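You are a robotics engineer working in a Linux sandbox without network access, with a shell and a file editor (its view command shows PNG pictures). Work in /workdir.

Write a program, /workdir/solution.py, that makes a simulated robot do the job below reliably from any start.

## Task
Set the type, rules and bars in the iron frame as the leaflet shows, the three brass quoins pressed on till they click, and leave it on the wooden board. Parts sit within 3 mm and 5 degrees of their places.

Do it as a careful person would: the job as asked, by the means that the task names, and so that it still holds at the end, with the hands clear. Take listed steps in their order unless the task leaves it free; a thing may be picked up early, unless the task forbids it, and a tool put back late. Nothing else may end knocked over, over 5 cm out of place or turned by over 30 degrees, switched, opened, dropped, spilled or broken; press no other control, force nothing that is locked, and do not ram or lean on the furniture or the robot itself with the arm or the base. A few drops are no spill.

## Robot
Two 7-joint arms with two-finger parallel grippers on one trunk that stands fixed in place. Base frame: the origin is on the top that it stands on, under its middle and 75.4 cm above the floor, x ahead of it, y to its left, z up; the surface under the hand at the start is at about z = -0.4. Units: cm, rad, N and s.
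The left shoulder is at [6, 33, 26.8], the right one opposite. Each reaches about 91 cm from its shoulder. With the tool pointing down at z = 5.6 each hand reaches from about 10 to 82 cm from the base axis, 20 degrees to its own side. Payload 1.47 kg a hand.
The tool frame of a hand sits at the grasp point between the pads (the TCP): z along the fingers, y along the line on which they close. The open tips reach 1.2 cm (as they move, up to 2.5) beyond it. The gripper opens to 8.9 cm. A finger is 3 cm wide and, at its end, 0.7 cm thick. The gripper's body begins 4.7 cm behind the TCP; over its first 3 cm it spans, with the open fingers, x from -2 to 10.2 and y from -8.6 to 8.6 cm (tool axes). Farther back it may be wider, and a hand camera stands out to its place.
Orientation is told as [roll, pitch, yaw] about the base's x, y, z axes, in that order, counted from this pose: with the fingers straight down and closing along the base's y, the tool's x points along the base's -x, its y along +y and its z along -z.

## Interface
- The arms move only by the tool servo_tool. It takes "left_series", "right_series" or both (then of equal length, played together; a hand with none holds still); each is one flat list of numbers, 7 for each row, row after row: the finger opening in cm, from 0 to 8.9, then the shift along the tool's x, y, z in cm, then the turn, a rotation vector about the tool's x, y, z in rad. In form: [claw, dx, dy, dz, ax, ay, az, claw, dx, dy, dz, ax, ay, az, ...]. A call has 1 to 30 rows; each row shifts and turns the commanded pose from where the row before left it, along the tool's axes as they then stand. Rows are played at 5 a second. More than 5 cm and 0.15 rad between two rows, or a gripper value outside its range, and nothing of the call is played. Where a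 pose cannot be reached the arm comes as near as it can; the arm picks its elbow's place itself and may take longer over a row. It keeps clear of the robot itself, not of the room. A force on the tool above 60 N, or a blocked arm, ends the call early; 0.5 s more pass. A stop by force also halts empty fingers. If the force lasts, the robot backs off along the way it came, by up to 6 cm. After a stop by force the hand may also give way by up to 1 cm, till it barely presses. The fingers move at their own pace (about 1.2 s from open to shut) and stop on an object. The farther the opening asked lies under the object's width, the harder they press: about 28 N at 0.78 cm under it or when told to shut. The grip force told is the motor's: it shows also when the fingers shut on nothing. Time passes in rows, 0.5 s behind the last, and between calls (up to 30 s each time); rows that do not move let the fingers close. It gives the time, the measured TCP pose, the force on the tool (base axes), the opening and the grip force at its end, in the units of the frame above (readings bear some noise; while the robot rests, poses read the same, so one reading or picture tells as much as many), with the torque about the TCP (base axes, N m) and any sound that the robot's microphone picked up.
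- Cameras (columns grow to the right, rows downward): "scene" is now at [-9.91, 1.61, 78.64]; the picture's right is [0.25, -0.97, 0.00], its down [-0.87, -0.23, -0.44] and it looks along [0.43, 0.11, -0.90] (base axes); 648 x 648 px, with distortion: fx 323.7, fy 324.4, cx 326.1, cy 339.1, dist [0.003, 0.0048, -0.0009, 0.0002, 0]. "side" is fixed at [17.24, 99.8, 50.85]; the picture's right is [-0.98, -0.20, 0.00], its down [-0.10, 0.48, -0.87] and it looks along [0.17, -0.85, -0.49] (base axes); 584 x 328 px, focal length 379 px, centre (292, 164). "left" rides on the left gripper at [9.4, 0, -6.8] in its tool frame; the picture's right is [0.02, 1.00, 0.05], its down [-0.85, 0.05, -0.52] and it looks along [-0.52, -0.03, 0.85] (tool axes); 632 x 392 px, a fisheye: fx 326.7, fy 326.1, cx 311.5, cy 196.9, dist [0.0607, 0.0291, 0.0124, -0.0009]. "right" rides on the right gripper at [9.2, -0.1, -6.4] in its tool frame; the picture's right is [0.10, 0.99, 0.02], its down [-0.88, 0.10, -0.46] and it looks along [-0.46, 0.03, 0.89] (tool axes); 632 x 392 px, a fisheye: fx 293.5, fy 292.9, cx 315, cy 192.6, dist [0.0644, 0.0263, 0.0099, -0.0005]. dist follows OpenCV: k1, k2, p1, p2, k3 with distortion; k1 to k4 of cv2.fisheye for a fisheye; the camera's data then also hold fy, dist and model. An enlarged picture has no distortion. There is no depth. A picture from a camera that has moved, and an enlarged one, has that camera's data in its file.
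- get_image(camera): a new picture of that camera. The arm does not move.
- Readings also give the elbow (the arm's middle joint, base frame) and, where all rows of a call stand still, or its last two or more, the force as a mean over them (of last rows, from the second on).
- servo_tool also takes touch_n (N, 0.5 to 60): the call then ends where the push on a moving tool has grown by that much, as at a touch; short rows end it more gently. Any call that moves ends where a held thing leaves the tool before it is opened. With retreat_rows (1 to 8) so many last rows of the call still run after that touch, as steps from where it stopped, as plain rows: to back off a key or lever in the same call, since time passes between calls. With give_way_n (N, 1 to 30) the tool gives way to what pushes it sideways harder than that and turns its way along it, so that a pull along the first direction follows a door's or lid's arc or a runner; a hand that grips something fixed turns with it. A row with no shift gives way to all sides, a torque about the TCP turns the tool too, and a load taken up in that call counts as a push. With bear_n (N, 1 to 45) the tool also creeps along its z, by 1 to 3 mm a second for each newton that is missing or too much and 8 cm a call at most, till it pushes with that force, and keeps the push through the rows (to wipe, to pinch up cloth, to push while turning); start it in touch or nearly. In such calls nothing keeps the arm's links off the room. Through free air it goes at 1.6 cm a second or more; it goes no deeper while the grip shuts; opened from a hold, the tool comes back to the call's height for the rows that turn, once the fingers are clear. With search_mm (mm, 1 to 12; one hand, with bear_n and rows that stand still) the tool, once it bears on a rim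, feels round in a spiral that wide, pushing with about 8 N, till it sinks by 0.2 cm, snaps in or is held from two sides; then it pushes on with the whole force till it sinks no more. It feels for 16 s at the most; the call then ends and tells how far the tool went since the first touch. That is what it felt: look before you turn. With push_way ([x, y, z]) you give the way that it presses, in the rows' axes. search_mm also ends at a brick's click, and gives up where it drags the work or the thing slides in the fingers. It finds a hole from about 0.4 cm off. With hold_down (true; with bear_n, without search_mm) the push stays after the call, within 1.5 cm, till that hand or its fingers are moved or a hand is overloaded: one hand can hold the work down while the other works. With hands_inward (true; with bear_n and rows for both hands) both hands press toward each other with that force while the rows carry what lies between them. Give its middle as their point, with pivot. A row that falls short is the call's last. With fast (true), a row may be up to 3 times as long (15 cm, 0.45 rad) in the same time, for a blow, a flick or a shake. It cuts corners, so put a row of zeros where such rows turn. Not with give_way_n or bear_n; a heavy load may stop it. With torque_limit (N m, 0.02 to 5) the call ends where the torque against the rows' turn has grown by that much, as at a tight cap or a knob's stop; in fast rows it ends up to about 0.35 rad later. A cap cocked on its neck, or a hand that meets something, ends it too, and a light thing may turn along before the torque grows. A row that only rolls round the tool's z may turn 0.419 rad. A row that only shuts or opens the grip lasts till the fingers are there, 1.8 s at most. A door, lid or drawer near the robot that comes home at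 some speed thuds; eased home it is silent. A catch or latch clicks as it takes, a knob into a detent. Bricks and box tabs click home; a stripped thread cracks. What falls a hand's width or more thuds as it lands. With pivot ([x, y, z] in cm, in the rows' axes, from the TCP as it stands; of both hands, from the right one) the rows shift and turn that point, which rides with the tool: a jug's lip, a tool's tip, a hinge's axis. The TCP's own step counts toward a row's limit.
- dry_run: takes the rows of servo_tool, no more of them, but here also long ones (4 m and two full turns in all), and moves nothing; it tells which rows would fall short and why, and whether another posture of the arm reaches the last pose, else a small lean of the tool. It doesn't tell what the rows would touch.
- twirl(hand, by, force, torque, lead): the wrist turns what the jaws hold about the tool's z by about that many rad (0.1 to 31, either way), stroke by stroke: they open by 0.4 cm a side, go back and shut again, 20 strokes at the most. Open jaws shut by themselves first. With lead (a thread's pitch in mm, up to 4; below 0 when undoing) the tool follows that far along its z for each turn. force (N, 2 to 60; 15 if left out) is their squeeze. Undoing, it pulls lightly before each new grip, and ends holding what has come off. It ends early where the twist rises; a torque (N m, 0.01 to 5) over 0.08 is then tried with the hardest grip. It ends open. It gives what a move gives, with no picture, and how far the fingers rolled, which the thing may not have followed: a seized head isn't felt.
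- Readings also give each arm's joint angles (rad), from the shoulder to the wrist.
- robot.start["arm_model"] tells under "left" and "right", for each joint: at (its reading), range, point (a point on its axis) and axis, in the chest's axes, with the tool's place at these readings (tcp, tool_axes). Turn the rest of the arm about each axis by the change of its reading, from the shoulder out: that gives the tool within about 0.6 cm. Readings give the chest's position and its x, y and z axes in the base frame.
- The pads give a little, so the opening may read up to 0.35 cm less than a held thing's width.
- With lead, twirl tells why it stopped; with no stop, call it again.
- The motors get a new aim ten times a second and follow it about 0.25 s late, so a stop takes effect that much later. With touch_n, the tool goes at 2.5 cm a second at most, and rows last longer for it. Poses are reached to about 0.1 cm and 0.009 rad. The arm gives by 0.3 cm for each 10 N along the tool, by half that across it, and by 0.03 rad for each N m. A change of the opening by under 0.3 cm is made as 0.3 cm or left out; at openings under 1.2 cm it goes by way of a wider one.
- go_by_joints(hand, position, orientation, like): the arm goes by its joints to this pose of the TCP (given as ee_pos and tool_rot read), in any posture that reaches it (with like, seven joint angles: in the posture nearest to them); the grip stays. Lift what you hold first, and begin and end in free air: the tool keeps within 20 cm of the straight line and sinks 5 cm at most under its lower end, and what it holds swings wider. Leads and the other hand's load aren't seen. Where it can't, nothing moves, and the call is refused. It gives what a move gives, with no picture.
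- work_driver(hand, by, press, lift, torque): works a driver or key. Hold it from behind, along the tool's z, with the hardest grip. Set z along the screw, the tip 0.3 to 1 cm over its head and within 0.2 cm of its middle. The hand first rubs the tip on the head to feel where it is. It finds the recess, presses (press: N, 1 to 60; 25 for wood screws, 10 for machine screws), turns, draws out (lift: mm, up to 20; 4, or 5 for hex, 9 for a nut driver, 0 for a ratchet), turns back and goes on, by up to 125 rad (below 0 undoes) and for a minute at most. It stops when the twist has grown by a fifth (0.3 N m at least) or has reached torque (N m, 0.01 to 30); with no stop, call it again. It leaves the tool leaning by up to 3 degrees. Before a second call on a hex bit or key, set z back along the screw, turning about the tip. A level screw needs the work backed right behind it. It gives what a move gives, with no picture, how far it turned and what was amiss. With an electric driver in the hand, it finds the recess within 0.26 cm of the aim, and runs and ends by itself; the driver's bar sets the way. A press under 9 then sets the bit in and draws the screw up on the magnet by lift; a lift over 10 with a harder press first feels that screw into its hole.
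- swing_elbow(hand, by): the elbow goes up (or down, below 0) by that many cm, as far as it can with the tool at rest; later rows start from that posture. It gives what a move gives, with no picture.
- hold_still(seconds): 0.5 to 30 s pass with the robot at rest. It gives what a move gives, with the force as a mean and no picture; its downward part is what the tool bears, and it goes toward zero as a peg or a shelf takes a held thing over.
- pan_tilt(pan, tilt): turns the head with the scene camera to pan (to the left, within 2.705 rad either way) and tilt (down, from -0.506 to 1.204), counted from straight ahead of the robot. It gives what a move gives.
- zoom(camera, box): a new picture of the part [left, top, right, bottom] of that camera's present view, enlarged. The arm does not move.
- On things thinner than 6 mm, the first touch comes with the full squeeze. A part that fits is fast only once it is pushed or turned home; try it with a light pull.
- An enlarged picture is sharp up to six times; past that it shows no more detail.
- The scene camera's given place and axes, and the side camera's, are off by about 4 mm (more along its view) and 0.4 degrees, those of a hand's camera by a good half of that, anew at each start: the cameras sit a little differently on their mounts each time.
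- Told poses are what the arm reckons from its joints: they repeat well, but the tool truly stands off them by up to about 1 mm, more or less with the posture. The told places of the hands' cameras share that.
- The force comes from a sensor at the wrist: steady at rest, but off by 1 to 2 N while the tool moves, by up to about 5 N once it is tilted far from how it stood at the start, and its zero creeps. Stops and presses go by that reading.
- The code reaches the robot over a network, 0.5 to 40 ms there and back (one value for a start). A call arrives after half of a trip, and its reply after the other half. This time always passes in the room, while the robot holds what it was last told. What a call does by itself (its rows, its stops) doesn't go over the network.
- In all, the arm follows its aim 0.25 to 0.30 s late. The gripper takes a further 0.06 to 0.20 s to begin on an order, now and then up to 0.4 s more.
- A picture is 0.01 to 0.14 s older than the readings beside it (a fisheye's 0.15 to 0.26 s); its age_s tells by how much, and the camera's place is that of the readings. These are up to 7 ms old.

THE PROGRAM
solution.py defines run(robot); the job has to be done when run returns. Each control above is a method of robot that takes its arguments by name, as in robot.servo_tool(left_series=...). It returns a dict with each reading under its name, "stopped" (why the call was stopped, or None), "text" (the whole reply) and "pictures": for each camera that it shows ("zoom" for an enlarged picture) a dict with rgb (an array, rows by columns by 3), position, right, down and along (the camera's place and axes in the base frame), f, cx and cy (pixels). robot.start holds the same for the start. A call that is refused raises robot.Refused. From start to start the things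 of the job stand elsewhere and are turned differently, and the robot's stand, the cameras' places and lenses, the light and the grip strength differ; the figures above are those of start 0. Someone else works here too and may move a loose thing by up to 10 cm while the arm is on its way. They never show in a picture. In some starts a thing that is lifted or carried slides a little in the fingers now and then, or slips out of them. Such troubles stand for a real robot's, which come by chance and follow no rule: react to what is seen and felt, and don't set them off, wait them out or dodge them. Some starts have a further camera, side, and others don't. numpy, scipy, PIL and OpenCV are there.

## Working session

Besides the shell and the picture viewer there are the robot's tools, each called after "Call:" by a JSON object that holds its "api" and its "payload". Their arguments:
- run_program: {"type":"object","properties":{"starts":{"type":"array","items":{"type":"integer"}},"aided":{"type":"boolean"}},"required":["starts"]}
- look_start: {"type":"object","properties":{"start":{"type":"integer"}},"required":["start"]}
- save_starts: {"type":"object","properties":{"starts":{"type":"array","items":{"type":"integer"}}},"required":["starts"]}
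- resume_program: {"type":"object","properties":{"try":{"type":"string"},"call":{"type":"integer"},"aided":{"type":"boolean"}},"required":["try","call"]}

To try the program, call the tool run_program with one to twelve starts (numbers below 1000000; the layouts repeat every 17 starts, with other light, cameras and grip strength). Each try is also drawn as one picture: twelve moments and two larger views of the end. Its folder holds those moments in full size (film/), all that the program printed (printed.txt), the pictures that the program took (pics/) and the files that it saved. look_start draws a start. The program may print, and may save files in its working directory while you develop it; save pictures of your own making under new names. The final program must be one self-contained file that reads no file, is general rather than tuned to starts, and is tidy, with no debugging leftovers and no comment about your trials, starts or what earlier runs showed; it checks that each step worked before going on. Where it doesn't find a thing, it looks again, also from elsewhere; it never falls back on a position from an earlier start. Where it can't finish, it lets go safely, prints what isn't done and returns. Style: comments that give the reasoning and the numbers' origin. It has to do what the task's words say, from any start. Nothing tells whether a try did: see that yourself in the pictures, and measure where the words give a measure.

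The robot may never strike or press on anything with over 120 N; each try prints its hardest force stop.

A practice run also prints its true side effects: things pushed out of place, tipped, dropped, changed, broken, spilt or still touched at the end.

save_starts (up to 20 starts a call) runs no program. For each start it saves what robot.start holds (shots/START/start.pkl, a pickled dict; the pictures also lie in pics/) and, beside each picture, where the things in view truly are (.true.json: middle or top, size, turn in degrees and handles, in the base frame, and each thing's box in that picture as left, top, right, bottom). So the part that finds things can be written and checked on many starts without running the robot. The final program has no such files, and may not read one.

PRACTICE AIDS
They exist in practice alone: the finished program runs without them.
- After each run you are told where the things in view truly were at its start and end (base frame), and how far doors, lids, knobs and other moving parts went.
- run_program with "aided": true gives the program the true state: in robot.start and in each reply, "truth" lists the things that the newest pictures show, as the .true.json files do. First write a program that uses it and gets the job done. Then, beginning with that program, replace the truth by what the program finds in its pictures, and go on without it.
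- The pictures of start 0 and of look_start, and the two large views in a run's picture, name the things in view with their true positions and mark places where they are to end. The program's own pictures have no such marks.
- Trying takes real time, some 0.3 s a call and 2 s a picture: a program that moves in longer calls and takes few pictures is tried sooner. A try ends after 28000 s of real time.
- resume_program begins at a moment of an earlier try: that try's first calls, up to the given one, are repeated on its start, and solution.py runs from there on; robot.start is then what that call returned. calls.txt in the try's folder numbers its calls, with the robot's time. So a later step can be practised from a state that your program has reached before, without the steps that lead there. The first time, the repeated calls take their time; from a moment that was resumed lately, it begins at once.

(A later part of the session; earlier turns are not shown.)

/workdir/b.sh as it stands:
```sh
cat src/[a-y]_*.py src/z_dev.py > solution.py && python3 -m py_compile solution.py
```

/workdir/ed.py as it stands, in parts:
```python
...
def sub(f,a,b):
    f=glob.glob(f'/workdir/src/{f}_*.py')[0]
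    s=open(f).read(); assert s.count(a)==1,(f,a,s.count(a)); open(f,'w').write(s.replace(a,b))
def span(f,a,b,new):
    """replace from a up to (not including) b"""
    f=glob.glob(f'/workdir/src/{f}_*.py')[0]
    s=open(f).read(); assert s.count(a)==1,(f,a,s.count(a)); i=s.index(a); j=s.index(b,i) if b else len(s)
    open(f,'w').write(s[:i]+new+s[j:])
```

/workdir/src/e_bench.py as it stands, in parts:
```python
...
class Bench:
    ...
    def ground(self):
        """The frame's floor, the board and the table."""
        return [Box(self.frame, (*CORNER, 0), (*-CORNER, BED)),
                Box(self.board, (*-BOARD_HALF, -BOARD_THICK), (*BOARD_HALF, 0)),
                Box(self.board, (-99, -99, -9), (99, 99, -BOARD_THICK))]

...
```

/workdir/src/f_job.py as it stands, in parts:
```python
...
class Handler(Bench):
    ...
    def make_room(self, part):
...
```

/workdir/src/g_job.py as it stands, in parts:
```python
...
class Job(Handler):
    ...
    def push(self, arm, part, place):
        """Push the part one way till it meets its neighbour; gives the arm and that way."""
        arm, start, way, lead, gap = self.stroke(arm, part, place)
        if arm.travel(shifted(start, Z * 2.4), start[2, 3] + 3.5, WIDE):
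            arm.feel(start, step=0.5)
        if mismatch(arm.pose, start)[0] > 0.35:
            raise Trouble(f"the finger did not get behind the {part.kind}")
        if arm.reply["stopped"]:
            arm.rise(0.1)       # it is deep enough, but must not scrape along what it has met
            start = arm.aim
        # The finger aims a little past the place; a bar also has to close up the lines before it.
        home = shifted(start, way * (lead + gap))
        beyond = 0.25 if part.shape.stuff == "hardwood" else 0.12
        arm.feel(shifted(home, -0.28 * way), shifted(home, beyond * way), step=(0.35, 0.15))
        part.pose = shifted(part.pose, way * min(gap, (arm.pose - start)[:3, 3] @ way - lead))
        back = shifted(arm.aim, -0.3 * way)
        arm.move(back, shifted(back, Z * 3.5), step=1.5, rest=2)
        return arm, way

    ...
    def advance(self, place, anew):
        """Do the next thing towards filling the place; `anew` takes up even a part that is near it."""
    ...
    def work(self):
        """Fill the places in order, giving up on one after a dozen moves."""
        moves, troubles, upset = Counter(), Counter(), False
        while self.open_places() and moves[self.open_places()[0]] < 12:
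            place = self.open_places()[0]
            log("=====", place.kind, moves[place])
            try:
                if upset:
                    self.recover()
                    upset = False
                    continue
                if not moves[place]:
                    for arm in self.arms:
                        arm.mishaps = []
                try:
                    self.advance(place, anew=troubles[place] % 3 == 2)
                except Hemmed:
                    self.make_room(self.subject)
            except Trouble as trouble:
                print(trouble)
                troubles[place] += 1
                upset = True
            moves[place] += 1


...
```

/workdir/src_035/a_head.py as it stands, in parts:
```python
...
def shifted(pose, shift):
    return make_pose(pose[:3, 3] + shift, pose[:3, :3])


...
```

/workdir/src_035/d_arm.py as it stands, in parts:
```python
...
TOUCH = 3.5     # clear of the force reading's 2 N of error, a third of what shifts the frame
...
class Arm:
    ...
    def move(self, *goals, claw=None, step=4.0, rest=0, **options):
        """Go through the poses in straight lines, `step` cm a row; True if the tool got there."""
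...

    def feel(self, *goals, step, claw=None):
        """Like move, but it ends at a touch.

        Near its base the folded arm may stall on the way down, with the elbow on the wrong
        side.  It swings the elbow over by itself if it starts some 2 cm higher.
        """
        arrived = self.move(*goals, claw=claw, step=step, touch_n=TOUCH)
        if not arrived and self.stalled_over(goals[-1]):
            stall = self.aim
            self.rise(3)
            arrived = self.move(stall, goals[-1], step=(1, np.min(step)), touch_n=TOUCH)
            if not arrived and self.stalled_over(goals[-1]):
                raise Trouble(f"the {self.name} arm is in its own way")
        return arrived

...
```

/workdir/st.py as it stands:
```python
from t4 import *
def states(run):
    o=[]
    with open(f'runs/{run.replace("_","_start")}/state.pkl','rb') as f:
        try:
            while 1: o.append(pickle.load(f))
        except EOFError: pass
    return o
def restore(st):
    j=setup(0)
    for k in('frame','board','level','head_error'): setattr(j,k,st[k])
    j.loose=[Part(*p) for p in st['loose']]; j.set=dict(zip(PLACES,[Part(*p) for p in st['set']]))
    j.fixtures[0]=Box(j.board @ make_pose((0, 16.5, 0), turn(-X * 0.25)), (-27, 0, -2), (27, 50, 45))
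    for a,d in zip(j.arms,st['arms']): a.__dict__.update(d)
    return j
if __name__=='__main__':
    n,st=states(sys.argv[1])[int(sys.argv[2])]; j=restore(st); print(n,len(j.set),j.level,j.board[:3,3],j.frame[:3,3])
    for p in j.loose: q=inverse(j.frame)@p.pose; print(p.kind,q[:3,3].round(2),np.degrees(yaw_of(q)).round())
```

```bash
cd /workdir && cat src/c_vision.py
```

```text
# ---------------------------------------------------------------- seeing
# Pictures are kept as logarithms, so that neither exposure nor colour cast
# changes the step across an edge.

EDGE_STEP = 0.035       # the slope per pixel that counts as half an edge
# Brightness, warmth and redness.  Hue counts for more: the bars are as bright as the board.
TONES = np.float32([[1 / 3, 1 / 3, 1 / 3], [.8, 0, -.8], [1.4, -2.8, 1.4]]).T
# Weights of red, green and blue that make a step from wood to ink about as large as that.
# The letters are glossy: darker than the wood as a rule, but greyer or brighter where they glare.
INK = {"dark": np.float32([[-.42, -.16, .06], [-1, 0, .8], [-.4, 0, .6]]).T,
       "red": np.float32([[.9, -1.5, .6]]).T}

SURE, LIKELY = 0.64, 0.42       # scores for finding a thing anew, and again where it was expected


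class View:
    """A picture with its camera's geometry; `blocks` are solids known to be in the way."""

    def __init__(self, picture, blocks=()):
        self.picture, self.blocks = picture, list(blocks)
        self.log = np.log(cv2.GaussianBlur(np.float32(picture["rgb"]), (0, 0), 0.7) + 20)
        self.correct(np.zeros(6))

    def correct(self, error):
        """Allow for the camera's error on its mount: a shift and a turn, in its own axes."""
        axes = np.array([self.picture[k] for k in ("right", "down", "along")], float).T
        self.eye = np.array(self.picture["position"], float) + axes @ error[:3]
        self.axes = axes @ turn(error[3:])

    def project(self, points):
        return to_pixels(self.picture, (points - self.eye) @ self.axes)

    def covers(self, points, margin=3):
        pixels = self.project(points)
        limit = np.array(self.log.shape[1::-1]) - 1 - margin
        return ((pixels > margin) & (pixels < limit)).all(-1)

    def sees(self, points, blocks=()):
        seen = self.covers(points)
        for block in [*self.blocks, *blocks]:
            seen &= ~block.hides(self.eye, points)
        return seen

    def sample(self, pixels):
        return cv2.remap(self.log, np.float32(pixels), None, cv2.INTER_LINEAR,
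                         borderMode=cv2.BORDER_REPLICATE)

    def colours(self, points):
        return self.sample(self.project(points)[None])[0]

    def scale(self, point):
        """Pixels per cm at that point."""
        return self.picture["f"] / np.linalg.norm(point - self.eye)


def to_pixels(camera, points):
    """Project points given in the camera's axes; enlarged pictures have no distortion."""
    flat = points[..., :2] / np.maximum(points[..., 2:], 1e-3)
    if camera.get("model") == "fisheye":
        radius = np.maximum(np.linalg.norm(flat, axis=-1, keepdims=True), 1e-9)
        angle = np.arctan(radius)
        flat = flat * angle * np.polyval([*camera["dist"][::-1], 1], angle ** 2) / radius
    focal = (camera["f"], camera.get("fy", camera["f"]))
    return flat * focal + (camera["cx"] - 0.5, camera["cy"] - 0.5)


class Plan:
    """A square of a view, redrawn as seen from straight above at the height of `middle`."""
    CELL = 0.125

    def __init__(self, view, middle, half):
        self.view, self.middle = view, np.array(middle, float)
        self.n = fft.next_fast_len(int(2 * half / self.CELL))
        steps = (np.arange(self.n) - self.n // 2) * self.CELL
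        self.grid = self.middle + np.stack([*np.meshgrid(steps, steps), np.zeros((self.n,) * 2)], -1)
        image = cv2.GaussianBlur(view.sample(view.project(self.grid)), (0, 0), 0.6)
        dx, dy = (cv2.Sobel(image, -1, a, 1 - a, scale=1 / 8) for a in (1, 0))
        self.slope = (dx + 1j * dy) * view.covers(self.grid)[..., None]
        self.spectra = {}

    def spectrum(self, ink):
        """Edge directions as complex numbers; doubled in angle where their sign is unknown."""
        if ink not in self.spectra:
            if ink:
                slope = self.slope @ INK[ink][:, :2].mean(1)
                field = slope / np.hypot(abs(slope), 1.5 * EDGE_STEP)
            else:
                power = (abs(self.slope) ** 2).mean(-1)
                nearby = cv2.blur(power, (5, 5))
                field = (self.slope ** 2).mean(-1) / (np.maximum(power, 1.5 * nearby)
                                                      + (0.7 * EDGE_STEP) ** 2)
            self.spectra[ink] = fft.fft2(np.complex64(field))
        return self.spectra[ink]

    def match(self, shape, pose):
        """How well the shape's upper edges fit, for every shift of the pose across the plan."""
        eye, box = self.view.eye, shape.box(pose)
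        _, up, high = box.upper_face()
        points, ways, marked = shape.edges(pose, eye)
        upper = ((points - box.middle) @ up > high / 2 - 0.6) & (abs(ways @ up) < 0.5)
        if not shape.period and abs(pose[2, 2]) < 0.7:
            upper[:] = True     # a round thing that lies has no upper edges
        points, ways, marked = points[upper], ways[upper], marked[upper]
        ways = unit(ways - (points - eye) * ways[:, 2:] / (points[:, 2:] - eye[2]))
        points = eye + (points - eye) * (self.middle[2] - eye[2]) / (points[:, 2:] - eye[2])
        cells = np.rint((points - self.middle)[:, :2] / self.CELL).astype(int) % self.n
        inward = 1j * (ways[:, 0] + 1j * ways[:, 1])
        total = np.zeros((self.n, self.n), np.complex64)
        for ink, chosen, values in ((None, ~marked, inward ** 2), (shape.ink, marked, inward)):
            if chosen.any():
                stencil = np.zeros((self.n, self.n), np.complex64)
                np.add.at(stencil, (cells[chosen, 1], cells[chosen, 0]), values[chosen])
                total += self.spectrum(ink) * fft.fft2(stencil).conj()
        return fft.ifft2(total).real / max(1, len(points))


def resting(shape, axes, x, y, level):
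    """The pose with these axes in which the shape's middle is over x, y and it lies on `level`."""
    box = shape.box(make_pose(axes=axes))
    return make_pose((x - box.middle[0], y - box.middle[1], level - box.foot), axes)


def levelled(shape, pose, level):
    """The nearest pose in which the shape lies flat on `level`."""
    box = shape.box(pose)
    axis = np.cross(box.upper_face()[1], Z)
    tipping = turn(unit(axis) * np.arcsin(np.linalg.norm(axis)))
    return resting(shape, tipping @ pose[:3, :3], *box.middle[:2], level)


def guesses(views, shape, spot, reach, plans, lie=np.eye(3), yaws=None, most=4):
    """Likely poses, with rough scores, within `reach` of a spot at the height of the shape's foot."""
    box = shape.box(resting(shape, lie, *spot))
    _, up, high = box.upper_face()
    radius = np.linalg.norm((box.corners() - box.middle)[:, :2], axis=1).max()
    key = (round(box.middle[2] + up[2] * high / 2, 2), 3 * np.ceil(radius / 3))
    if key not in plans:
        plans[key] = [Plan(view, (spot[0], spot[1], key[0]), reach + key[1] + 0.3) for view in views]
    if yaws is None:
        # Steps in which the shape's farthest point moves by 3 mm.
        period = shape.period if abs(lie[2, 2]) > 0.99 else 2 * PI
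        yaws = np.linspace(0, period, max(1, int(period * radius / 0.3)), endpoint=False)
    poses = [resting(shape, turn(Z * yaw) @ lie, *spot) for yaw in yaws]
    shifts = plans[key][0].grid - plans[key][0].middle
    top, which = np.zeros(shifts.shape[:2], np.float32), np.zeros(shifts.shape[:2], int)
    for k, pose in enumerate(poses):
        score = sum(plan.match(shape, pose) for plan in plans[key]) / len(views)
        which[score > top] = k
        top = np.maximum(top, score)
    peaks = (top == cv2.dilate(top, np.ones((7, 7)))) & (top > 0.3 / len(views))
    peaks = map(tuple, np.argwhere(peaks & (abs(shifts).max(-1) <= reach)))
    return [(shifted(poses[which[cell]], shifts[cell]), top[cell])
            for cell in sorted(peaks, key=lambda cell: -top[cell])[:most]]


def trace(view, shape, pose, reach, blocks=(), fewest=12):
    """Look across each visible edge point for the edge in the picture, up to `reach` pixels off.

    Gives the points, their normals in the picture, the offsets found (pixels), how
    sure each edge is (0 to 1), which are marked, and the share of the shape in sight.
    """
    points, ways, marked = shape.edges(pose, view.eye)
    seen = view.sees(points, blocks)
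    if seen.sum() < fewest:
        return None
    points, ways, marked = points[seen], ways[seen], marked[seen]
    pixels = view.project(points)
    along = unit(view.project(points + 0.01 * ways) - pixels)
    across = np.c_[along[:, 1], -along[:, 0]]
    offsets = np.arange(-np.ceil(2 * reach) - 3, np.ceil(2 * reach) + 4) / 2
    line = pixels[:, None] + offsets[:, None] * across[:, None]
    before, middle, after = (view.sample(line + k * along[:, None]) for k in (-1.5, 0, 1.5))
    profile = (before + middle + after) / 3
    slope, askew = (profile[:, 4:] - profile[:, :-4]) / 2, (after - before)[:, 2:-2] / 3
    strength = np.linalg.norm(slope @ TONES, axis=-1) - np.linalg.norm(askew @ TONES, axis=-1)
    if marked.any():
        ink = INK[shape.ink]
        strength[marked] = (slope[marked] @ ink - abs(askew[marked] @ ink)).max(-1)
    strength /= EDGE_STEP
    left, here, right, offsets = strength[:, :-2], strength[:, 1:-1], strength[:, 2:], offsets[3:-3]
    crest = np.where((here >= left) & (here > right), np.maximum(here, 0), 0)
    pick = np.arange(len(points)), (crest ** 0.5 * np.exp(-(offsets / reach) ** 2)).argmax(1)
    bend = np.minimum(left + right - 2 * here, -1e-6)[pick]
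    found = offsets[pick[1]] + np.clip(0.25 * (left - right)[pick] / bend, -0.25, 0.25)
    sure = crest[pick] ** 2 / (crest[pick] ** 2 + 0.5)
    return points, across, found, sure, marked, seen.mean()


def pixel_slopes(view, points, across):
    """How many pixels each point moves across its edge per cm along the base's axes."""
    pixels = view.project(points)
    return np.stack([((view.project(points + 0.01 * way) - pixels) * across).sum(1) / 0.01
                     for way in (X, Y, Z)], 1)


# The motions that a fit may use, each a shift and a turn.
ANY_WAY = np.eye(6)
FLAT, ANY_HEIGHT = ANY_WAY[[0, 1, 5]], ANY_WAY[[0, 1, 2, 5]]


def refine(views, shape, pose, free=FLAT, blocks=(), reaches=(.22, .15, .1, .08)):
    """Draw the pose onto the edges in the views by the motions listed in `free`."""
    if not shape.period:
        spin = np.r_[0, 0, 0, pose[:3, 2]]
        free = free - np.outer(free @ spin, spin)
    for reach in reaches:
        middle = shape.box(pose).middle
        normal, wanted = 0.1 * np.eye(len(free)), np.zeros(len(free))
        for view in views:
            pixels = max(1.3, reach * view.scale(middle))
            traced = trace(view, shape, pose, pixels, blocks)
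            if traced:
                points, across, found, sure, marked, _ = traced
                slopes = pixel_slopes(view, points, across)
                slopes = np.c_[slopes, np.cross(points - middle, slopes)] @ free.T
                weighted = slopes.T * sure * (1 + marked) / (1 + (1.5 * found / pixels) ** 2)
                normal += weighted @ slopes
                wanted += weighted @ found
        step = np.linalg.solve(normal, wanted) @ free
        pose = make_pose(middle + step[:3], turn(step[3:])) @ shifted(pose, -middle)
    return pose


def right_colour(view, shape, pose, blocks):
    """Whether the faces in sight have roughly the colour of the shape's stuff."""
    if shape.period:
        box = Box(pose, shape.size * (-.5, -.5, 0), (*shape.size[:2] / 2, min(shape.size[2], BODY)))
        pairs = np.array(list(itertools.product(np.linspace(-.8, .8, 6), repeat=2)))
        spots = np.zeros((0, 3))
        for axis, sign in itertools.product(range(3), (-1, 1)):
            face = box.middle + (np.insert(pairs, axis, sign, 1) * box.half) @ box.axes.T
            spots = np.r_[spots, face[unit(view.eye - face) @ box.axes[:, axis] * sign > 0.2]]
    else:
        spots = apply(pose, list(itertools.product((-.4, 0, .4), (-.4, 0, .4), (.8, 1.6, 2.4, 3))))
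    spots = spots[view.sees(spots, blocks)]
    if shape.stuff == "iron" or len(spots) < 5:
        return True
    red, green, blue = view.colours(spots).T
    # Iron and paper are grey, give or take 0.1 of colour cast; wood and brass are well beyond that.
    if shape.stuff == "hardwood":
        return np.percentile(red - green, 70) > 0.09
    return np.percentile(red - blue, 85) > 0.2


def judge(view, shape, pose, blocks=()):
    """From 0 to 1: how well the view bears out the shape at that pose."""
    reach = max(1.3, 0.08 * view.scale(pose[:3, 3]))
    traced = trace(view, shape, pose, reach, blocks)
    if not traced:
        return 0.0
    points, _, found, sure, marked, in_sight = traced
    support = sure / (1 + (found / reach) ** 4)
    overall = np.mean([support[group].mean() for group in (marked, ~marked) if group.sum() > 5])
    # A thing that fits along its sides but lacks an end is a piece of something else.
    local = apply(inverse(pose), points)[:, :2] / shape.size[:2]
    side = np.c_[local, -local].argmax(1)
    weakest = min(support[side == k].mean() for k in range(4) if (side == k).sum() > 2)
    score = (0.75 * overall + 0.25 * weakest) * min(1.0, 0.6 + 0.7 * in_sight)
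    # Glare takes the colour away, but then only a very good fit will do.
    return score if right_colour(view, shape, pose, blocks) else 0.7 * score


def in_sight(view, shape, pose, blocks=()):
    """The share of the shape's edges that the view would show."""
    return view.sees(shape.edges(pose, view.eye)[0], blocks).mean()


def fit_ends(view, shape, pose, blocks=()):
    """The long edges of a rule or bar fit anywhere along it; slide it to where its ends fit."""
    if not shape.slender:
        return pose
    ends = Shape(shape.size, shape.stuff, shape.ink)
    ends.rows = shape.rows[abs(shape.rows[:, 3]) < 0.5]
    reach = max(1.3, 0.08 * view.scale(pose[:3, 3]))

    def evidence(shift):
        traced = trace(view, ends, pose @ flat_pose(shift, 0, 0), reach, blocks, fewest=4)
        if not traced:
            return -abs(shift)
        _, _, found, sure, marked, _ = traced
        return (sure ** 2 / (1 + (found / reach) ** 2) - 0.2) @ (1 + 3 * marked) - 0.4 * abs(shift)

    return pose @ flat_pose(max(np.linspace(-3, 3, 61), key=evidence), 0, 0)


def fit(view, shape, start, blocks=(), free=FLAT):
    """The pose near `start` that suits the view, and its score."""
    poses = [refine([view], shape, start, free, blocks)]
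    slid = fit_ends(view, shape, poses[0], blocks)
    if mismatch(poses[0], slid)[0] > 0.05:
        poses.append(refine([view], shape, slid, free, blocks, reaches=(.1, .08)))
    return best((pose, judge(view, shape, pose, blocks)) for pose in poses)


def best(fits):
    """Of (thing, score) pairs, the one with the highest score."""
    return max(fits, key=lambda found: found[1], default=(None, 0.0))


def relocate(view, shape, pose, reach, blocks=(), free=FLAT, possible=lambda pose: True):
    """The best possible fit, and its score, within `reach` and a few degrees of a known pose."""
    box = shape.box(pose)
    spot = (*box.middle[:2], box.foot)
    yaws = np.arange(-3, 4) * 0.25 / box.half.max() if shape.period else [0]
    starts = [(pose, 0)] + guesses([view], shape, spot, reach, {}, pose[:3, :3], yaws, most=3)
    fits = [fit(view, shape, start, blocks, free) for start, _ in starts]
    return best([(pose, 0.0)] + [found for found in fits if possible(found[0])])


def find_height(view, shape, pose, blocks=()):
    """Like relocate, for a camera that may be off by some 2 cm in any direction."""
    return best(relocate(view, shape, shifted(pose, Z * rise), 3, blocks, ANY_HEIGHT)
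                for rise in np.linspace(-2.1, 2.1, 15))


def likeness(view, kind, pose, blocks):
    """The correlation between a letter's inked area and the colours on the block's top."""
    width, outlines = TYPE[kind]
    spots = list(itertools.product(np.linspace(-.47, .47, 20) * width, np.linspace(-2, 2, 28)))
    inked = sum(np.array([cv2.pointPolygonTest(np.float32(outline), spot, False) > 0
                          for spot in spots]) for outline in outlines) % 2
    points = apply(pose, np.c_[spots, np.full(len(spots), (BODY + TYPE_HIGH) / 2)])
    seen = view.sees(points, blocks)
    if seen.sum() < 50:
        return 0.0
    colours, inked = view.colours(points[seen]) @ INK[SHAPES[kind].ink], inked[seen]
    return max(unit((colours - colours.mean(0)).T) @ unit(inked - inked.mean()))


def read_letter(view, pose, blocks):
    """Which letter stands there, and which way round: all of them are tried on the block."""
    readings = []
    for kind in TYPE:
        shape = SHAPES[kind]
        for yaw in np.arange(0, shape.period - 1, PI):
            found, score = fit(view, shape, pose @ flat_pose(0, 0, 0, yaw), blocks)
            readings.append(((kind, found), score + 2 * likeness(view, kind, found, blocks)))
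    return best(readings)[0]


def swivelled(shape, pose, axes):
    """The pose turned about the shape's middle by a rotation in the shape's own axes."""
    middle = Z * shape.size[2] / 2
    return pose @ make_pose(middle - axes @ middle, axes)


def plainest(shape, pose):
    """Of the poses that look the same, the one with a bar's z upward or a quoin's y level."""
    if not shape.period:
        return swivelled(shape, pose, turn(Z * np.arctan2(pose[2, 1], pose[2, 0])))
    return swivelled(shape, pose, turn(X * PI)) if not shape.ink and pose[2, 2] < 0 else pose


def find_fallen(views, kind, spot, reach, levels, solids, doubt):
    """The pose and score of a part that may lie on any face, lean, or rest on other things.

    Rough matches for a few ways of lying are fitted in three views; then the
    best of them are shaken at random, and turned onto other faces, to get better.
    `doubt` tells how much speaks against the part's filling a certain block of space.
    """
    shape, slender, chance = SHAPES[kind], SHAPES[kind].slender, np.random.default_rng(0)

    def around(pose):
        box = shape.box(pose)
        return [other for other in solids
                if other.distance(box.middle) < box.half.max() + 2 and other.gap(box) > -0.3]

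    def settle(start, reaches=(.4, .28, .18, .12, .08)):
        blocks = around(start)
        pose = plainest(shape, refine(views, shape, start, ANY_WAY, blocks, reaches))
        score = np.sort([judge(view, shape, pose, blocks) for view in views]) @ (0.2, 0.4, 0.4)
        if kind in TYPE and score > LIKELY:     # the bare block fits as well upside down
            score += 0.4 * max([0] + [likeness(view, kind, pose, blocks) - 0.3 for view in views
                                      if unit(view.eye - pose[:3, 3]) @ pose[:3, 2] > 0.3])
        return pose, score - doubt(shape.box(pose))

    def leading(fits, count):
        chosen = []
        for pose, _ in sorted(fits, key=lambda found: -found[1]):
            if len(chosen) < count and all(np.dot(mismatch(pose, other), (1, 4)) > 0.9
                                           for other in chosen):
                chosen.append(pose)
        return chosen

    ways = [X] if slender or not shape.period else [X, -X, Y, -Y]
    lies = [turn(way * angle) for way in ways for angle in (0.55, PI / 2)] + [np.eye(3)]
    if slender:     # with one end up on the frame's wall or on the type
        lies += [turn(Y * pitch) @ turn(X * roll)
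                 for pitch, roll in ((0.15, 0), (0.15, PI / 2), (-0.15, PI / 2))]
    else:
        lies.append(turn(X * PI))
    fits = []
    for lie in lies:
        starts = [(pose, score - 0.3 * doubt(shape.box(pose))) for level in levels
                  for pose, score in guesses(views, shape, (*spot[:2], level), reach, {}, lie, most=25)]
        fits += [settle(start) for start in leading(starts, 200 // len(lies))]
    faces = [axes for axes in Rotation.create_group("O").as_matrix()
             if not slender or abs(axes[0, 0]) > 0.5]
    wobble = (0.2, 0.03, 0.03) if slender else (0.2,) * 3
    for count in (12, 6, 3, 2):
        for pose in leading(fits, count):
            for axes in faces + [np.eye(3)] * 12:
                shaken = swivelled(shape, pose, axes @ turn(chance.normal(0, wobble)))
                fits.append(settle(shifted(shaken, chance.normal(0, 0.11 * count ** 0.5, 3))))
            if slender:
                fits += [settle(fit_ends(view, shape, pose, around(pose)), (.12, .08))
                         for view in views]
    return best(fits)


def calibrate(views, pose, shift):
    """Fit a hand camera's mounting error and the frame's pose together; gives both and a score.

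    The views look from different sides, so an error of the mount moves the frame
    differently in each.  The frame's height has to be known, by touch; the rest of
    `pose` is as the first view shows it, and `shift` is a first guess at the error.
    """
    shape, error = SHAPES["frame"], np.r_[shift, np.zeros(3)]
    pose = shifted(pose, views[0].axes @ shift * (1, 1, 0))
    prior = np.r_[0, 0, 0, [0.25 ** -2] * 3, [0.005 ** -2] * 3]    # told: some 2.5 mm, 0.25 degrees
    for reach in (.45, .3, .2, .15, .1, .1):
        normal, wanted = np.diag(prior + 1e-3), -prior * np.r_[0, 0, 0, error]
        for view in views:
            view.correct(error)
            pixels = max(1.5, reach * view.scale(pose[:3, 3]))
            points, across, found, sure, _, _ = trace(view, shape, pose, pixels)
            slopes = pixel_slopes(view, points, across)
            slopes = np.c_[slopes[:, :2], np.cross(points - pose[:3, 3], slopes)[:, 2],
                           -slopes @ view.axes, -np.cross(points - view.eye, slopes) @ view.axes]
            # The points of one picture share the arm's error, so ten count as one.
            weighted = slopes.T * 0.1 * sure / (1 + (2 * found / pixels) ** 2)
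            normal += weighted @ slopes
            wanted += weighted @ found
        step = np.linalg.solve(normal, wanted)
        pose = flat_pose(*(pose[:2, 3] + step[:2]), pose[2, 3], yaw_of(pose) + step[2])
        error += step[3:]
    return (error, pose), min(judge(view, shape, pose) for view in views)
```

```bash
cd /workdir && ls runs | tail -8; cat lg.py; python3 lg.py 038_266 1 4000 'GAPS|=====|PRINT' | cut -c1-110 | head -150
```

```text
036_start254
037_start254
038_start257
038_start259
038_start261
038_start263
038_start266
038_start270
import sys,re
run='runs/'+sys.argv[1].replace('_','_start'); L=open(run+'/log.txt').read().split('\n')
a=sys.argv[2]; n=int(sys.argv[3]); pat=sys.argv[4] if len(sys.argv)>4 else '.'
i=[k for k,l in enumerate(L) if l.startswith('#'+a+' ' if a.isdigit() else '===== '+a)][0]
for l in L[i:i+n]:
    if 'dry_run' in l and 'short' not in l or not re.search(pat,l): continue
    l=re.sub(r" J \[.*?\]|\{'camera.*|\{'touch_n': 3.5\}|, |    |\d+\.\ds$",' ',l); l=re.sub(r'^(#\d+) [\d.]+ ',r'\1 ',l); l=re.sub(r"\['(.{40}).*'\]",r'\1',l); print(re.sub(' +',' ',l).replace('relocate ','')[:150])
===== rule 0
 GAPS rule [1.72 1.69] -0.3
 GAPS rule [1.82 0. ] 0.3
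 GAPS rule [ 1.09 -0.03] 0.2
 GAPS rule [ 0.64 -0.04] 0.1
 GAPS rule [ 0.35 -0.04] 0.1
 GAPS rule [ 0.3 -0.02] 0.2
===== star 0
 GAPS star [0.31 1.65] 0.1
 GAPS star [0.28 0.78] 0.2
 GAPS star [0.29 0.32] -0.1
 GAPS star [0.25 0.04] 0.3
 GAPS star [-0.03 0.03] -0.0
===== N 0
 GAPS N [1.66 0. ] 0.1
 GAPS N [-0.01 0.06] -0.0
===== E 0
 GAPS E [0.53 1.64] 0.3
 GAPS E [ 0.53 -0.02] 0.1
 GAPS E [-0.03 0.01] -0.3
===== P 0
 GAPS P [0.62 1.59] 1.0
 GAPS P [ 0.43 -0.02] -0.1
 GAPS P [0.04 0.02] -0.5
===== O 0
 GAPS O [1.68 0.03] -0.3
 GAPS O [0.02 0.03] -0.0
===== star 0
 GAPS star [1.64 0.04] 0.1
 GAPS star [0.46 0.02] -0.2
 GAPS star [0.01 0.05] 0.2
===== rule 0
 GAPS rule [1.88 1.73] -0.0
 GAPS rule [1.63 0.03] 0.3
 GAPS rule [1.32 0.02] 0.3
 GAPS rule [0.95 0.01] 0.2
 GAPS rule [0.36 0.02] 0.2
 GAPS rule [0.08 0.01] 0.2
===== O 0
 GAPS O [0.19 1.71] -0.1
 GAPS O [0.18 0.45] -0.1
 GAPS O [ 0.23 -0.01] -0.3
 GAPS O [-0.01 0.05] -0.2
===== I 0
 GAPS I [1.66 0.05] 0.2
 GAPS I [0.02 0.04] 0.7
===== D 0
 GAPS D [0.23 1.71] 0.3
 GAPS D [0.24 0.59] -0.2
 GAPS D [0.29 0.31] -0.3
 GAPS D [0.29 0.03] 0.2
 GAPS D [-0.02 0.03] 0.4
===== U 0
 GAPS U [0.53 1.66] -0.0
 GAPS U [0.5 0. ] -0.2
 GAPS U [-0.03 0.02] 0.2
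===== T 0
 GAPS T [1.57 0.11] -0.4
 GAPS T [-0.01 0.08] 0.2
===== S 0
 GAPS S [1.59 0.03] 0.1
 GAPS S [0.11 0.09] 0.4
===== rule 0
 GAPS rule [1.72 1.64] -0.4
 GAPS rule [ 1.75 -0.03] 0.1
 GAPS rule [ 0.89 -0.03] -0.1
 GAPS rule [ 0.77 -0.02] -0.0
 GAPS rule [ 0.48 -0.03] 0.1
 GAPS rule [ 0.24 -0.04] 0.1
===== long bar 0
===== long bar 1
 GAPS long bar [1.57 0.67] -2.3
 GAPS long bar [0.03 0.69] -2.0
 GAPS long bar [0.06 0.47] -1.1
 GAPS long bar [0.05 0.52] -1.1
 GAPS long bar [0.06 0.52] -1.1
 GAPS long bar [0.05 0.46] -1.1
 GAPS long bar [0.05 0.51] -1.1
PRINT the long bar does not go home
===== long bar 2
===== long bar 2
 GAPS long bar [0.02 0.53] -1.6
 GAPS long bar [0.04 0.39] -1.6
 GAPS long bar [0.05 0.31] -1.5
 GAPS long bar [0.11 0.29] -1.5
 GAPS long bar [0.05 0.29] -1.6
 GAPS long bar [0.09 0.13] -0.9
===== short bar 0
 GAPS short bar [0.72 1.44] 4.5
 GAPS short bar [0.76 0.05] 3.7
 GAPS short bar [0.71 0.08] 2.6
 GAPS short bar [0.66 0.08] 2.3
 GAPS short bar [0.6 0.08] 2.2
 GAPS short bar [0.66 0.08] 2.3
 GAPS short bar [0.66 0.08] 2.4
PRINT the short bar does not go home
===== short bar 1
===== short bar 1
 GAPS short bar [0.66 0.07] 2.1
 GAPS short bar [0.68 0.03] 2.1
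 GAPS short bar [0.56 0.03] 2.1
 GAPS short bar [0.66 0.04] 2.1
 GAPS short bar [0.62 0.05] 2.0
 GAPS short bar [0.42 0.02] 1.9
 GAPS short bar [0.57 0.03] 1.8
PRINT the short bar does not go home
===== short bar 2
===== short bar 2
===== short bar 3
===== short bar 4
===== short bar 5
===== short bar 6
===== short bar 7
===== short bar 8
===== short bar 9
===== short bar 10
===== short bar 11
PRINT Not set: short bar quoin quoin quoin
```

```bash
cd /workdir && python3 lg.py 038_266 rule 150 "touch_n|GAPS" | cut -c1-170; grep -m3 "touch" runs/038_start266/log.txt | cut -c1-400; grep " ST$" runs/038_start266/log.txt | sed -n 4,9p | cut -c1-420
```

```text
#78 R [32.42 -23.35 3.33] [0 0 -85] F [0.1 -0.2 -0.3] w 1.99 0.0 
#83 R [32.04 -2.03 3.82] [0 0 -94] F [0.0 -0.3 -0.1] w 0.82 27.7 ["stopped in row 12 (right hand): the force on the tool changed by as much as was ask
 GAPS rule [1.72 1.69] -0.3
#91 R [31.52 -10.21 4.67] [0 0 -94] F [-0.2 0.1 -0.3] w 1.76 0.1 
#93 R [33.25 -10.45 4.8] [0 0 -93] F [-1.8 -0.1 -1.0] w 0.82 21.1 
 GAPS rule [1.82 0. ] 0.3
#100 R [33.45 -6.35 4.44] [8 0 -4] F [0.0 -0.2 0.0] w 8.89 0.0 
#101 R [33.46 -5.57 4.46] [8 0 -3] F [0.0 -0.3 -0.3] w 8.89 0.1 ["stopped in row 5 (right hand): the force on the tool changed by as much as was asked
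 GAPS rule [ 1.09 -0.03] 0.2
#106 R [33.56 -5.67 4.4] [9 0 -3] F [-0.1 -0.5 0.1] w 8.89 0.0 
#107 R [33.61 -4.89 4.5] [9 0 -4] F [0.0 -0.7 0.0] w 8.89 0.1 ["stopped in row 5 (right hand): the force on the tool changed by as much as was asked; 
 GAPS rule [ 0.64 -0.04] 0.1
#113 R [33.56 -5.25 4.49] [9 0 -3] F [0.1 -0.3 0.1] w 8.89 0.1 
#114 R [33.61 -4.64 4.48] [9 0 -3] F [0.0 -0.4 -0.1] w 8.89 0.0 ["stopped in row 4 (right hand): the force on the tool changed by as much as was asked
 GAPS rule [ 0.35 -0.04] 0.1
#119 R [33.64 -4.9 4.44] [8 0 -3] F [0.0 -0.4 -0.1] w 8.89 0.2 
#120 R [33.58 -4.46 4.46] [8 0 -3] F [-0.1 -0.1 0.6] w 8.89 0.1 ["stopped in row 4 (right hand): the force on the tool changed by as much as was asked
 GAPS rule [ 0.3 -0.02] 0.2
#134 L [29.52 19.67 3.19] [0 0 59] F [-0.4 -0.1 -0.3] w 5.34 0.1 
#139 L [29.98 5.82 3.71] [0 0 86] F [-0.4 -0.3 0.3] w 4.21 27.1 ["stopped in row 12 (left hand): the force on the tool changed by as much as was asked
#140 L [29.96 5.92 3.78] [0 0 86] F [-0.1 -0.1 -0.2] w 4.21 26.3 
 GAPS star [0.31 1.65] 0.1
#147 L [31.43 5.89 3.58] [-18 0 86] F [-0.1 -0.3 -0.3] w 8.89 0.1 
#148 L [32.4 5.78 3.54] [-18 0 86] F [-0.2 -0.2 -0.2] w 8.89 0.0 ["stopped in row 5 (left hand): the force on the tool changed by as much as was asked
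 GAPS star [0.28 0.78] 0.2
#153 L [32.29 5.7 3.67] [-18 0 86] F [-0.4 -0.1 -0.5] w 8.89 0.0 
#154 L [32.92 5.57 3.65] [-18 0 86] F [-0.2 -0.3 -0.5] w 8.89 0.0 ["stopped in row 5 (left hand): the force on the tool changed by as much as was aske
 GAPS star [0.29 0.32] -0.1
#12 34.8 L [26.95, -1.87, 3.21] [0, 0, 33] F [-0.1, 0.0, 0.6] w 1.99 0.1 J [0.9, 0.1, -1.5] {'touch_n': 3.5} ["stopped in row 17 (left hand): the force on the tool changed by as much as was asked; the commanded pose now lies on the row's line, as far along as the tool got"] ST
#26 71.3 R [27.03, -1.46, 3.26] [0, 0, -39] F [0.2, 0.0, 0.3] w 1.95 0.0 J [0.9, 0.1, -1.5] {'touch_n': 3.5} ["stopped in row 13 (right hand): the force on the tool changed by as much as was asked; the commanded pose now lies on the row's line, as far along as the tool got"] ST
#78 245.8 R [32.42, -23.35, 3.33] [0, 0, -85] F [0.1, -0.2, -0.3] w 1.99 0.0 J [1.0, -0.7, -1.1] {'touch_n': 3.5}  
#101 277.7 R [33.46, -5.57, 4.46] [8, 0, -3] F [0.0, -0.3, -0.3] w 8.89 0.1 J [1.3, -0.5, -2.6] {'touch_n': 3.5} ["stopped in row 5 (right hand): the force on the tool changed by as much as was asked; the commanded pose now lies on the row's line, as far along as the tool got"] ST
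#107 285.6 R [33.61, -4.89, 4.5] [9, 0, -4] F [0.0, -0.7, 0.0] w 8.89 0.1 J [1.3, -0.5, -2.6] {'touch_n': 3.5} ["stopped in row 5 (right hand): the force on the tool changed by as much as was asked; the commanded pose now lies on the row's line, as far along as the tool got"] ST
#114 293.4 R [33.61, -4.64, 4.48] [9, 0, -3] F [0.0, -0.4, -0.1] w 8.89 0.0 J [1.2, -0.4, -2.6] {'touch_n': 3.5} ["stopped in row 4 (right hand): the force on the tool changed by as much as was asked; the commanded pose now lies on the row's line, as far along as the tool got"] ST
#120 301.2 R [33.58, -4.46, 4.46] [8, 0, -3] F [-0.1, -0.1, 0.6] w 8.89 0.1 J [1.2, -0.4, -2.6] {'touch_n': 3.5} ["stopped in row 4 (right hand): the force on the tool changed by as much as was asked; the commanded pose now lies on the row's line, as far along as the tool got"] ST
#139 329.1 L [29.98, 5.82, 3.71] [0, 0, 86] F [-0.4, -0.3, 0.3] w 4.21 27.1 J [-0.0, 0.8, -0.7] {'touch_n': 3.5} ["stopped in row 12 (left hand): the force on the tool changed by as much as was asked; the commanded pose now lies on the row's line, as far along as the tool got"] ST
#148 338.8 L [32.4, 5.78, 3.54] [-18, 0, 86] F [-0.2, -0.2, -0.2] w 8.89 0.0 J [-1.0, 1.9, -0.4] {'touch_n': 3.5} ["stopped in row 5 (left hand): the force on the tool changed by as much as was asked; the commanded pose now lies on the row's line, as far along as the tool got"] ST
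```

```bash
cd /workdir && for r in 017 023 031 035; do echo == $r; grep -h "^PRINT" runs/${r}_start*/log.txt | sort | uniq -c; grep -c SLID runs/${r}_start*/log.txt | grep -v ':0'; done; cat ed.py; cat stress.py | head -50; cat t25.py
```

```text
== 017
      3 PRINT no hand can get at the quoin
      3 PRINT no hand can get at the rule
      1 PRINT no hand can get at the short bar
      1 PRINT the O did not come along
      1 PRINT the S is not where it was
      1 PRINT the finger did not get behind the rule
      6 PRINT the frame is not where it was
      7 PRINT the long bar is not where it was
      1 PRINT the quoin did not come along
      1 PRINT the quoin does not click
      1 PRINT the quoin is nowhere to be seen
      2 PRINT the short bar does not go home
      1 PRINT the star is not where it was
runs/017_start120/log.txt:3
runs/017_start122/log.txt:4
runs/017_start125/log.txt:2
runs/017_start131/log.txt:2
runs/017_start132/log.txt:2
== 023
      1 PRINT DEV ABORT
      1 PRINT Not set: quoin
      9 PRINT The forme is set and all three quoins have clicked.
      1 PRINT the P is not where it was
      1 PRINT the S is not where it was
      1 PRINT the fingers did not close on the rule's end
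      1 PRINT the fingers met something on the way down to the U
      1 PRINT the long bar is not where it was
      1 PRINT the long bar is not where it was put
      1 PRINT the quoin is not on its pin
      2 PRINT the quoin is not where it was
      1 PRINT the rule does not come down to the frame's floor
      1 PRINT the short bar is not where it was put
      2 PRINT the star is not where it was
runs/023_start153/log.txt:4
runs/023_start154/log.txt:2
runs/023_start156/log.txt:3
runs/023_start160/log.txt:2
runs/023_start162/log.txt:1
runs/023_start164/log.txt:2
runs/023_start166/log.txt:1
runs/023_start168/log.txt:1
== 031
      9 PRINT The forme is set and all three quoins have clicked.
      1 PRINT the N did not come along
      2 PRINT the finger did not get behind the O
      1 PRINT the fingers met something on the way down to the I
      2 PRINT the fingers met something on the way down to the P
      2 PRINT the fingers met something on the way down to the quoin
      1 PRINT the long bar did not come along
      1 PRINT the long bar is not where it was put
      1 PRINT the quoin did not come along
      4 PRINT the quoin does not find its pin
      2 PRINT the quoin is not where it was
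      1 PRINT the short bar is not where it was put
      1 PRINT the star does not come down to the frame's floor
      2 PRINT the star is not where it was
runs/031_start191/log.txt:1
runs/031_start195/log.txt:4
runs/031_start197/log.txt:1
runs/031_start203/log.txt:2
== 035
     12 PRINT The forme is set and all three quoins have clicked.
      1 PRINT the I did not come along
      1 PRINT the long bar does not go home
      1 PRINT the quoin did not come along
      3 PRINT the star is not where it was
runs/035_start205/log.txt:1
runs/035_start229/log.txt:3
import glob
def sub(f,a,b):
    f=glob.glob(f'/workdir/src/{f}_*.py')[0]
    s=open(f).read(); assert s.count(a)==1,(f,a,s.count(a)); open(f,'w').write(s.replace(a,b))
def span(f,a,b,new):
    """replace from a up to (not including) b"""
    f=glob.glob(f'/workdir/src/{f}_*.py')[0]
    s=open(f).read(); assert s.count(a)==1,(f,a,s.count(a)); i=s.index(a); j=s.index(b,i) if b else len(s)
    open(f,'w').write(s[:i]+new+s[j:])

# ======== forced slips (development only)
_rng=np.random.default_rng(); _carry=Handler.carry; _play=Arm.play; _arm=[None]; _count=[0]
def carry(s,goal):
    if _rng.random()<PDROP[s.held[1].kind if s.held[1].kind not in TYPE else 'type'] and _count[0]<NDROP: _arm[0]=s.held[0]
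    try: return _carry(s,goal)
    finally: _arm[0]=None
def play(s,rows,**k):
    g=_arm[0]
    if g is None or g.arm is not s or len(rows)<6: return _play(s,rows,**k)
    _arm[0]=None; _count[0]+=1; n=int(_rng.integers(max(2,len(rows)-LATE),len(rows)-2)); rows=[list(r) for r in rows[:n+2]]
    for r in rows[n:]: r[0]=g.width+1
    log('PRINT FORCED DROP'); _play(s,rows+[[g.width+1]+[0]*6]*3); _play(s,[[s.claw]+[0]*6]*2); s.reply['stopped']='slip'
    return False
Handler.carry=carry; Arm.play=play
"""t25.py RUN start,start [regex]: replay look_for offline"""
from fv import picmap,rundir,load,re
from st import *
for s in sys.argv[2].split(','):
    r=sys.argv[1]+'_'+s; run=rundir(r); S=states(r); pm=picmap(run); seen=[]; print('\n#',s,end=' ')
    for l in open(run+'/log.txt'):
        m=re.match(r'#(\d+) [\d.]+ ([LR]) (\[.*?\]) (\[.*?\])',l)
        if m: last=m
        m=re.match(r"#(\d+) get_image \{'camera': '(left|right)",l)
        if m: seen.append((int(m.group(1)),last))
        m=re.match(r' +look_for (.*) \((\S+) (\S+) (\S+) y\S+ t(\d+)\) (\S+)',l)
        if m and re.search(sys.argv[3],m.group(1)+"@%d$"%seen[-1][0]):
            kind=m.group(1); old=np.array(m.groups()[1:4],float); j=restore([x for x in S if x[0]<=seen[-1][0]][-1][1]); a=j.arms['LR'.index(last.group(2))]; V=[]
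            for c,p in seen[-3:]:
                pose=make_pose(eval(p.group(3)),Rotation.from_euler('xyz',eval(p.group(4)),degrees=True).as_matrix()@DOWN)
                V.append(View(load(pm[c]),finger_boxes(pose,WIDE,grow=.12)+palm_boxes(pose,WIDE))); V[-1].correct(a.camera_error)
            nxt=[x for x in S if x[0]>=seen[-1][0]]
            if not nxt: continue
            j.loose=[Part(*p) for p in nxt[0][1]['loose']]; k=max(i for i,p in enumerate(j.loose) if p.kind==kind); del j.loose[k]
            j.look_around=lambda s:(a,V)
            part,_,sc=j.look_for(kind,np.r_[(old[:2]+pose[:2,3])/2,j.level])
            print('%s@%d t%s/%s>t%.0f/%.2f d%.1f;'%(kind[0],seen[-1][0],m.group(5),m.group(6)[1:],np.degrees(np.arccos(np.clip(part.pose[2,2],-1,1))),sc,np.linalg.norm(part.pose[:3,3]-old)),end=' ',flush=True)
```

```bash
cd /workdir && cat > e1.py <<'EOF'
from ed import *
sub('d','''    def feel(self, *goals, step, claw=None):
''','''    def feel(self, *goals, step, claw=None, touch=TOUCH):
''')
sub('d','''        arrived = self.move(*goals, claw=claw, step=step, touch_n=TOUCH)
''','''        arrived = self.move(*goals, claw=claw, step=step, touch_n=touch)
''')
sub('d','''step=(1, np.min(step)), touch_n=TOUCH)''','''step=(1, np.min(step)), touch_n=touch)''')
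span('g','''        # The finger aims a little past the place; a bar''','''        part.pose = shifted(part.pose, way * min(gap''','''        home = shifted(start, way * (lead + gap) + Z * 0.04)
        # The sticky pad can wedge a part against the floor.  A stop eases that, so the
        # finger goes on for as long as it gains ground.
        left, before = lead + gap, np.inf
        while 0.45 < left < before - 0.1:
            arm.feel(shifted(home, -0.28 * way), step=0.35)
            left, before = (home - arm.pose)[:3, 3] @ way, left
        # The last bit is too short to upset the frame, and is pushed more firmly.  The finger
        # aims a little past the place; a bar also has to close up the lines before it.
        beyond = 0.25 if part.shape.stuff == "hardwood" else 0.12
        arm.feel(shifted(home, way * min(beyond, 0.7 - left)), step=0.15, touch=2 * TOUCH)
''')
sub('g','''                try:
                    self.advance(place, anew=troubles[place] % 3 == 2)
                except Hemmed:
                    self.make_room(self.subject)
''','''                anew = troubles[place] % 3 == 2
                try:
                    self.advance(place, anew)
                except Hemmed:
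                    troubles[place] += anew
                    self.make_room(self.subject)
''')
EOF
python3 e1.py && sh b.sh && cat tr.py
```

```text
import sys,glob,re
for d in sorted(glob.glob(f'runs/{sys.argv[1].replace("_","_start")}*')):
    L=open(d+'/log.txt').read().split('\n'); print('\n##',d[5:],L[-2]); n=None; last=None
    for i,l in enumerate(L):
        m=re.match(r'#(\d+) ',l)
        if m: n=m.group(1)
        if l.startswith('====='): step=l[6:].rsplit(' ',1)[0]
        o=None
        if l.startswith('PRINT') or 'Trouble:' in l or 'Error' in l: o=l.replace('PRINT ','').replace('the ','')[:42]+'@'+n
        if l.startswith('  >>') and 'check_set' not in l and 'put_aside' not in l: o=l[5:].replace("'",'').replace(' []','')
        m=re.match(r' +look_for .* (t\d+)\) (\S+)',l)
        if m: o='%s/%s'%m.groups()
        if l.startswith('FINAL') or 'SLID' in l: o=l.strip().replace(', ',' ')
        if o:
            if 'step' in dir() and step!=last: print('\n ['+step+']',end=' '); last=step
            print(o,end='; ')
```

Call:
{"api": "run_program", "payload": {"starts": [266,271]}}

```text
start 266: the program ran to its end; ended at 1763 s after 1139 calls; force stops 0; side effects: none; picture: runs/039_start266/film.png
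truly, at the start (base frame, cm): iron frame middle [27.0, -1.8, 1.2], turned -93.0 degrees; wooden board top [29.0, -1.9, -0.7], turned -93.0 degrees; wooden rule middle [38.4, -22.5, 1.4], turned 90.0 degrees; star ornament middle [29.7, 20.1, 1.4], turned 60.0 degrees; wood letter n middle [37.2, 26.6, 1.4], turned 114.0 degrees; wood letter e middle [35.8, 20.3, 1.4], turned -9.0 degrees; wood letter p middle [41.0, 6.2, 1.4], turned -149.0 degrees; wood letter o middle [35.9, 13.7, 1.4], turned 115.0 degrees; star ornament middle [23.0, 21.4, 1.4], turned 114.0 degrees; wooden rule middle [32.4, -23.4, 1.4], turned 95.0 degrees; wood letter o middle [37.8, 33.3, 1.4], turned 130.0 degrees; wood letter i middle [21.7, 14.4, 1.4], turned -93.0 degrees; wood letter d middle [31.9, 31.6, 1.4], turned -169.0 degrees; wood letter u middle [22.0, 34.1, 1.4], turned -149.0 degrees; wood letter t middle [30.4, 24.8, 1.4], turned -28.0 degrees; wood letter s middle [21.8, 27.7, 1.4], turned 89.0 degrees
truly, at the end (base frame, cm): iron frame middle [27.1, -1.7, 1.2], turned -93.0 degrees; wooden board top [29.0, -1.9, -0.7], turned -93.0 degrees; wooden rule middle [23.8, 0.1, 1.9], turned 86.0 degrees; star ornament middle [31.7, 6.7, 1.9], turned 87.0 degrees; wood letter n middle [31.6, 4.0, 1.9], turned 87.0 degrees; wood letter e middle [31.4, 1.1, 1.9], turned -93.0 degrees; wood letter p middle [31.3, -1.6, 1.9], turned -93.0 degrees; wood letter o middle [31.1, -4.6, 1.9], turned 87.0 degrees; star ornament middle [30.9, -7.3, 1.9], turned 87.0 degrees; wooden rule middle [33.8, -0.4, 1.9], turned 87.0 degrees; wood letter o middle [26.7, 6.4, 1.9], turned 87.0 degrees; wood letter i middle [26.6, 4.1, 1.9], turned -93.0 degrees; wood letter d middle [26.4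, 1.9, 1.9], turned -93.0 degrees; wood letter u middle [26.3, -1.2, 1.9], turned -93.0 degrees; wood letter t middle [26.1, -4.1, 1.9], turned -93.0 degrees; wood letter s middle [25.9, -6.7, 1.9], turned 87.0 degrees
set 20

start 271: the program ran to its end; ended at 1187 s after 790 calls; force stops 0; side effects: none; picture: runs/039_start271/film.png
truly, at the start (base frame, cm): iron frame middle [26.4, 9.2, 1.5], turned -105.0 degrees; wooden board top [28.2, 8.7, -0.4], turned -105.0 degrees; wooden rule middle [33.9, -12.7, 1.6], turned 61.0 degrees; star ornament middle [44.1, 20.3, 1.6], turned -104.0 degrees; wood letter n middle [42.7, 32.4, 1.6], turned 52.0 degrees; wood letter e middle [29.3, 37.4, 1.6], turned 121.0 degrees; wood letter p middle [36.7, 42.0, 1.6], turned 81.0 degrees; wood letter o middle [40.4, 5.0, 1.6], turned 47.0 degrees; star ornament middle [23.8, 32.7, 1.6], turned 94.0 degrees; wooden rule middle [28.1, -12.8, 1.6], turned 75.0 degrees; wood letter o middle [39.0, 28.5, 1.6], turned -28.0 degrees; wood letter i middle [24.5, 25.5, 1.6], turned -105.0 degrees; wood letter d middle [42.5, 40.8, 1.6], turned -169.0 degrees; wood letter u middle [41.5, 13.1, 1.6], turned -178.0 degrees; wood letter t middle [27.6, 42.7, 1.6], turned 87.0 degrees; wood letter s middle [33.5, 33.3, 1.6], turned 10.0 degrees
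truly, at the end (base frame, cm): iron frame middle [26.4, 9.2, 1.5], turned -105.0 degrees; wooden board top [28.2, 8.7, -0.4], turned -105.0 degrees; wooden rule middle [23.6, 11.7, 2.1], turned 75.0 degrees; star ornament middle [32.7, 16.5, 2.1], turned -105.0 degrees; wood letter n middle [32.0, 13.9, 2.1], turned 75.0 degrees; wood letter e middle [31.2, 11.1, 2.1], turned -105.0 degrees; wood letter p middle [30.5, 8.5, 2.1], turned -105.0 degrees; wood letter o middle [29.8, 5.6, 2.1], turned 75.0 degrees; star ornament middle [29.1, 3.0, 2.1], turned 75.0 degrees; wooden rule middle [28.4, 10.4, 2.1], turned 75.0 degrees; wood letter o middle [27.7, 17.3, 2.1], turned -105.0 degrees; wood letter i middle [27.1, 15.1, 2.1], turned -105.0 degrees; wood letter d middle [26.5, 12.9, 2.1], turned -105.0 degrees; wood letter u middle [25.7, 9.9, 2.1], turned -105.0 degrees; wood letter t middle [25.0, 7.1, 2.1], turned -105.0 degrees; wood letter s middle [24.3, 4.6, 2.1], turned -105.0 degrees
set 20
```

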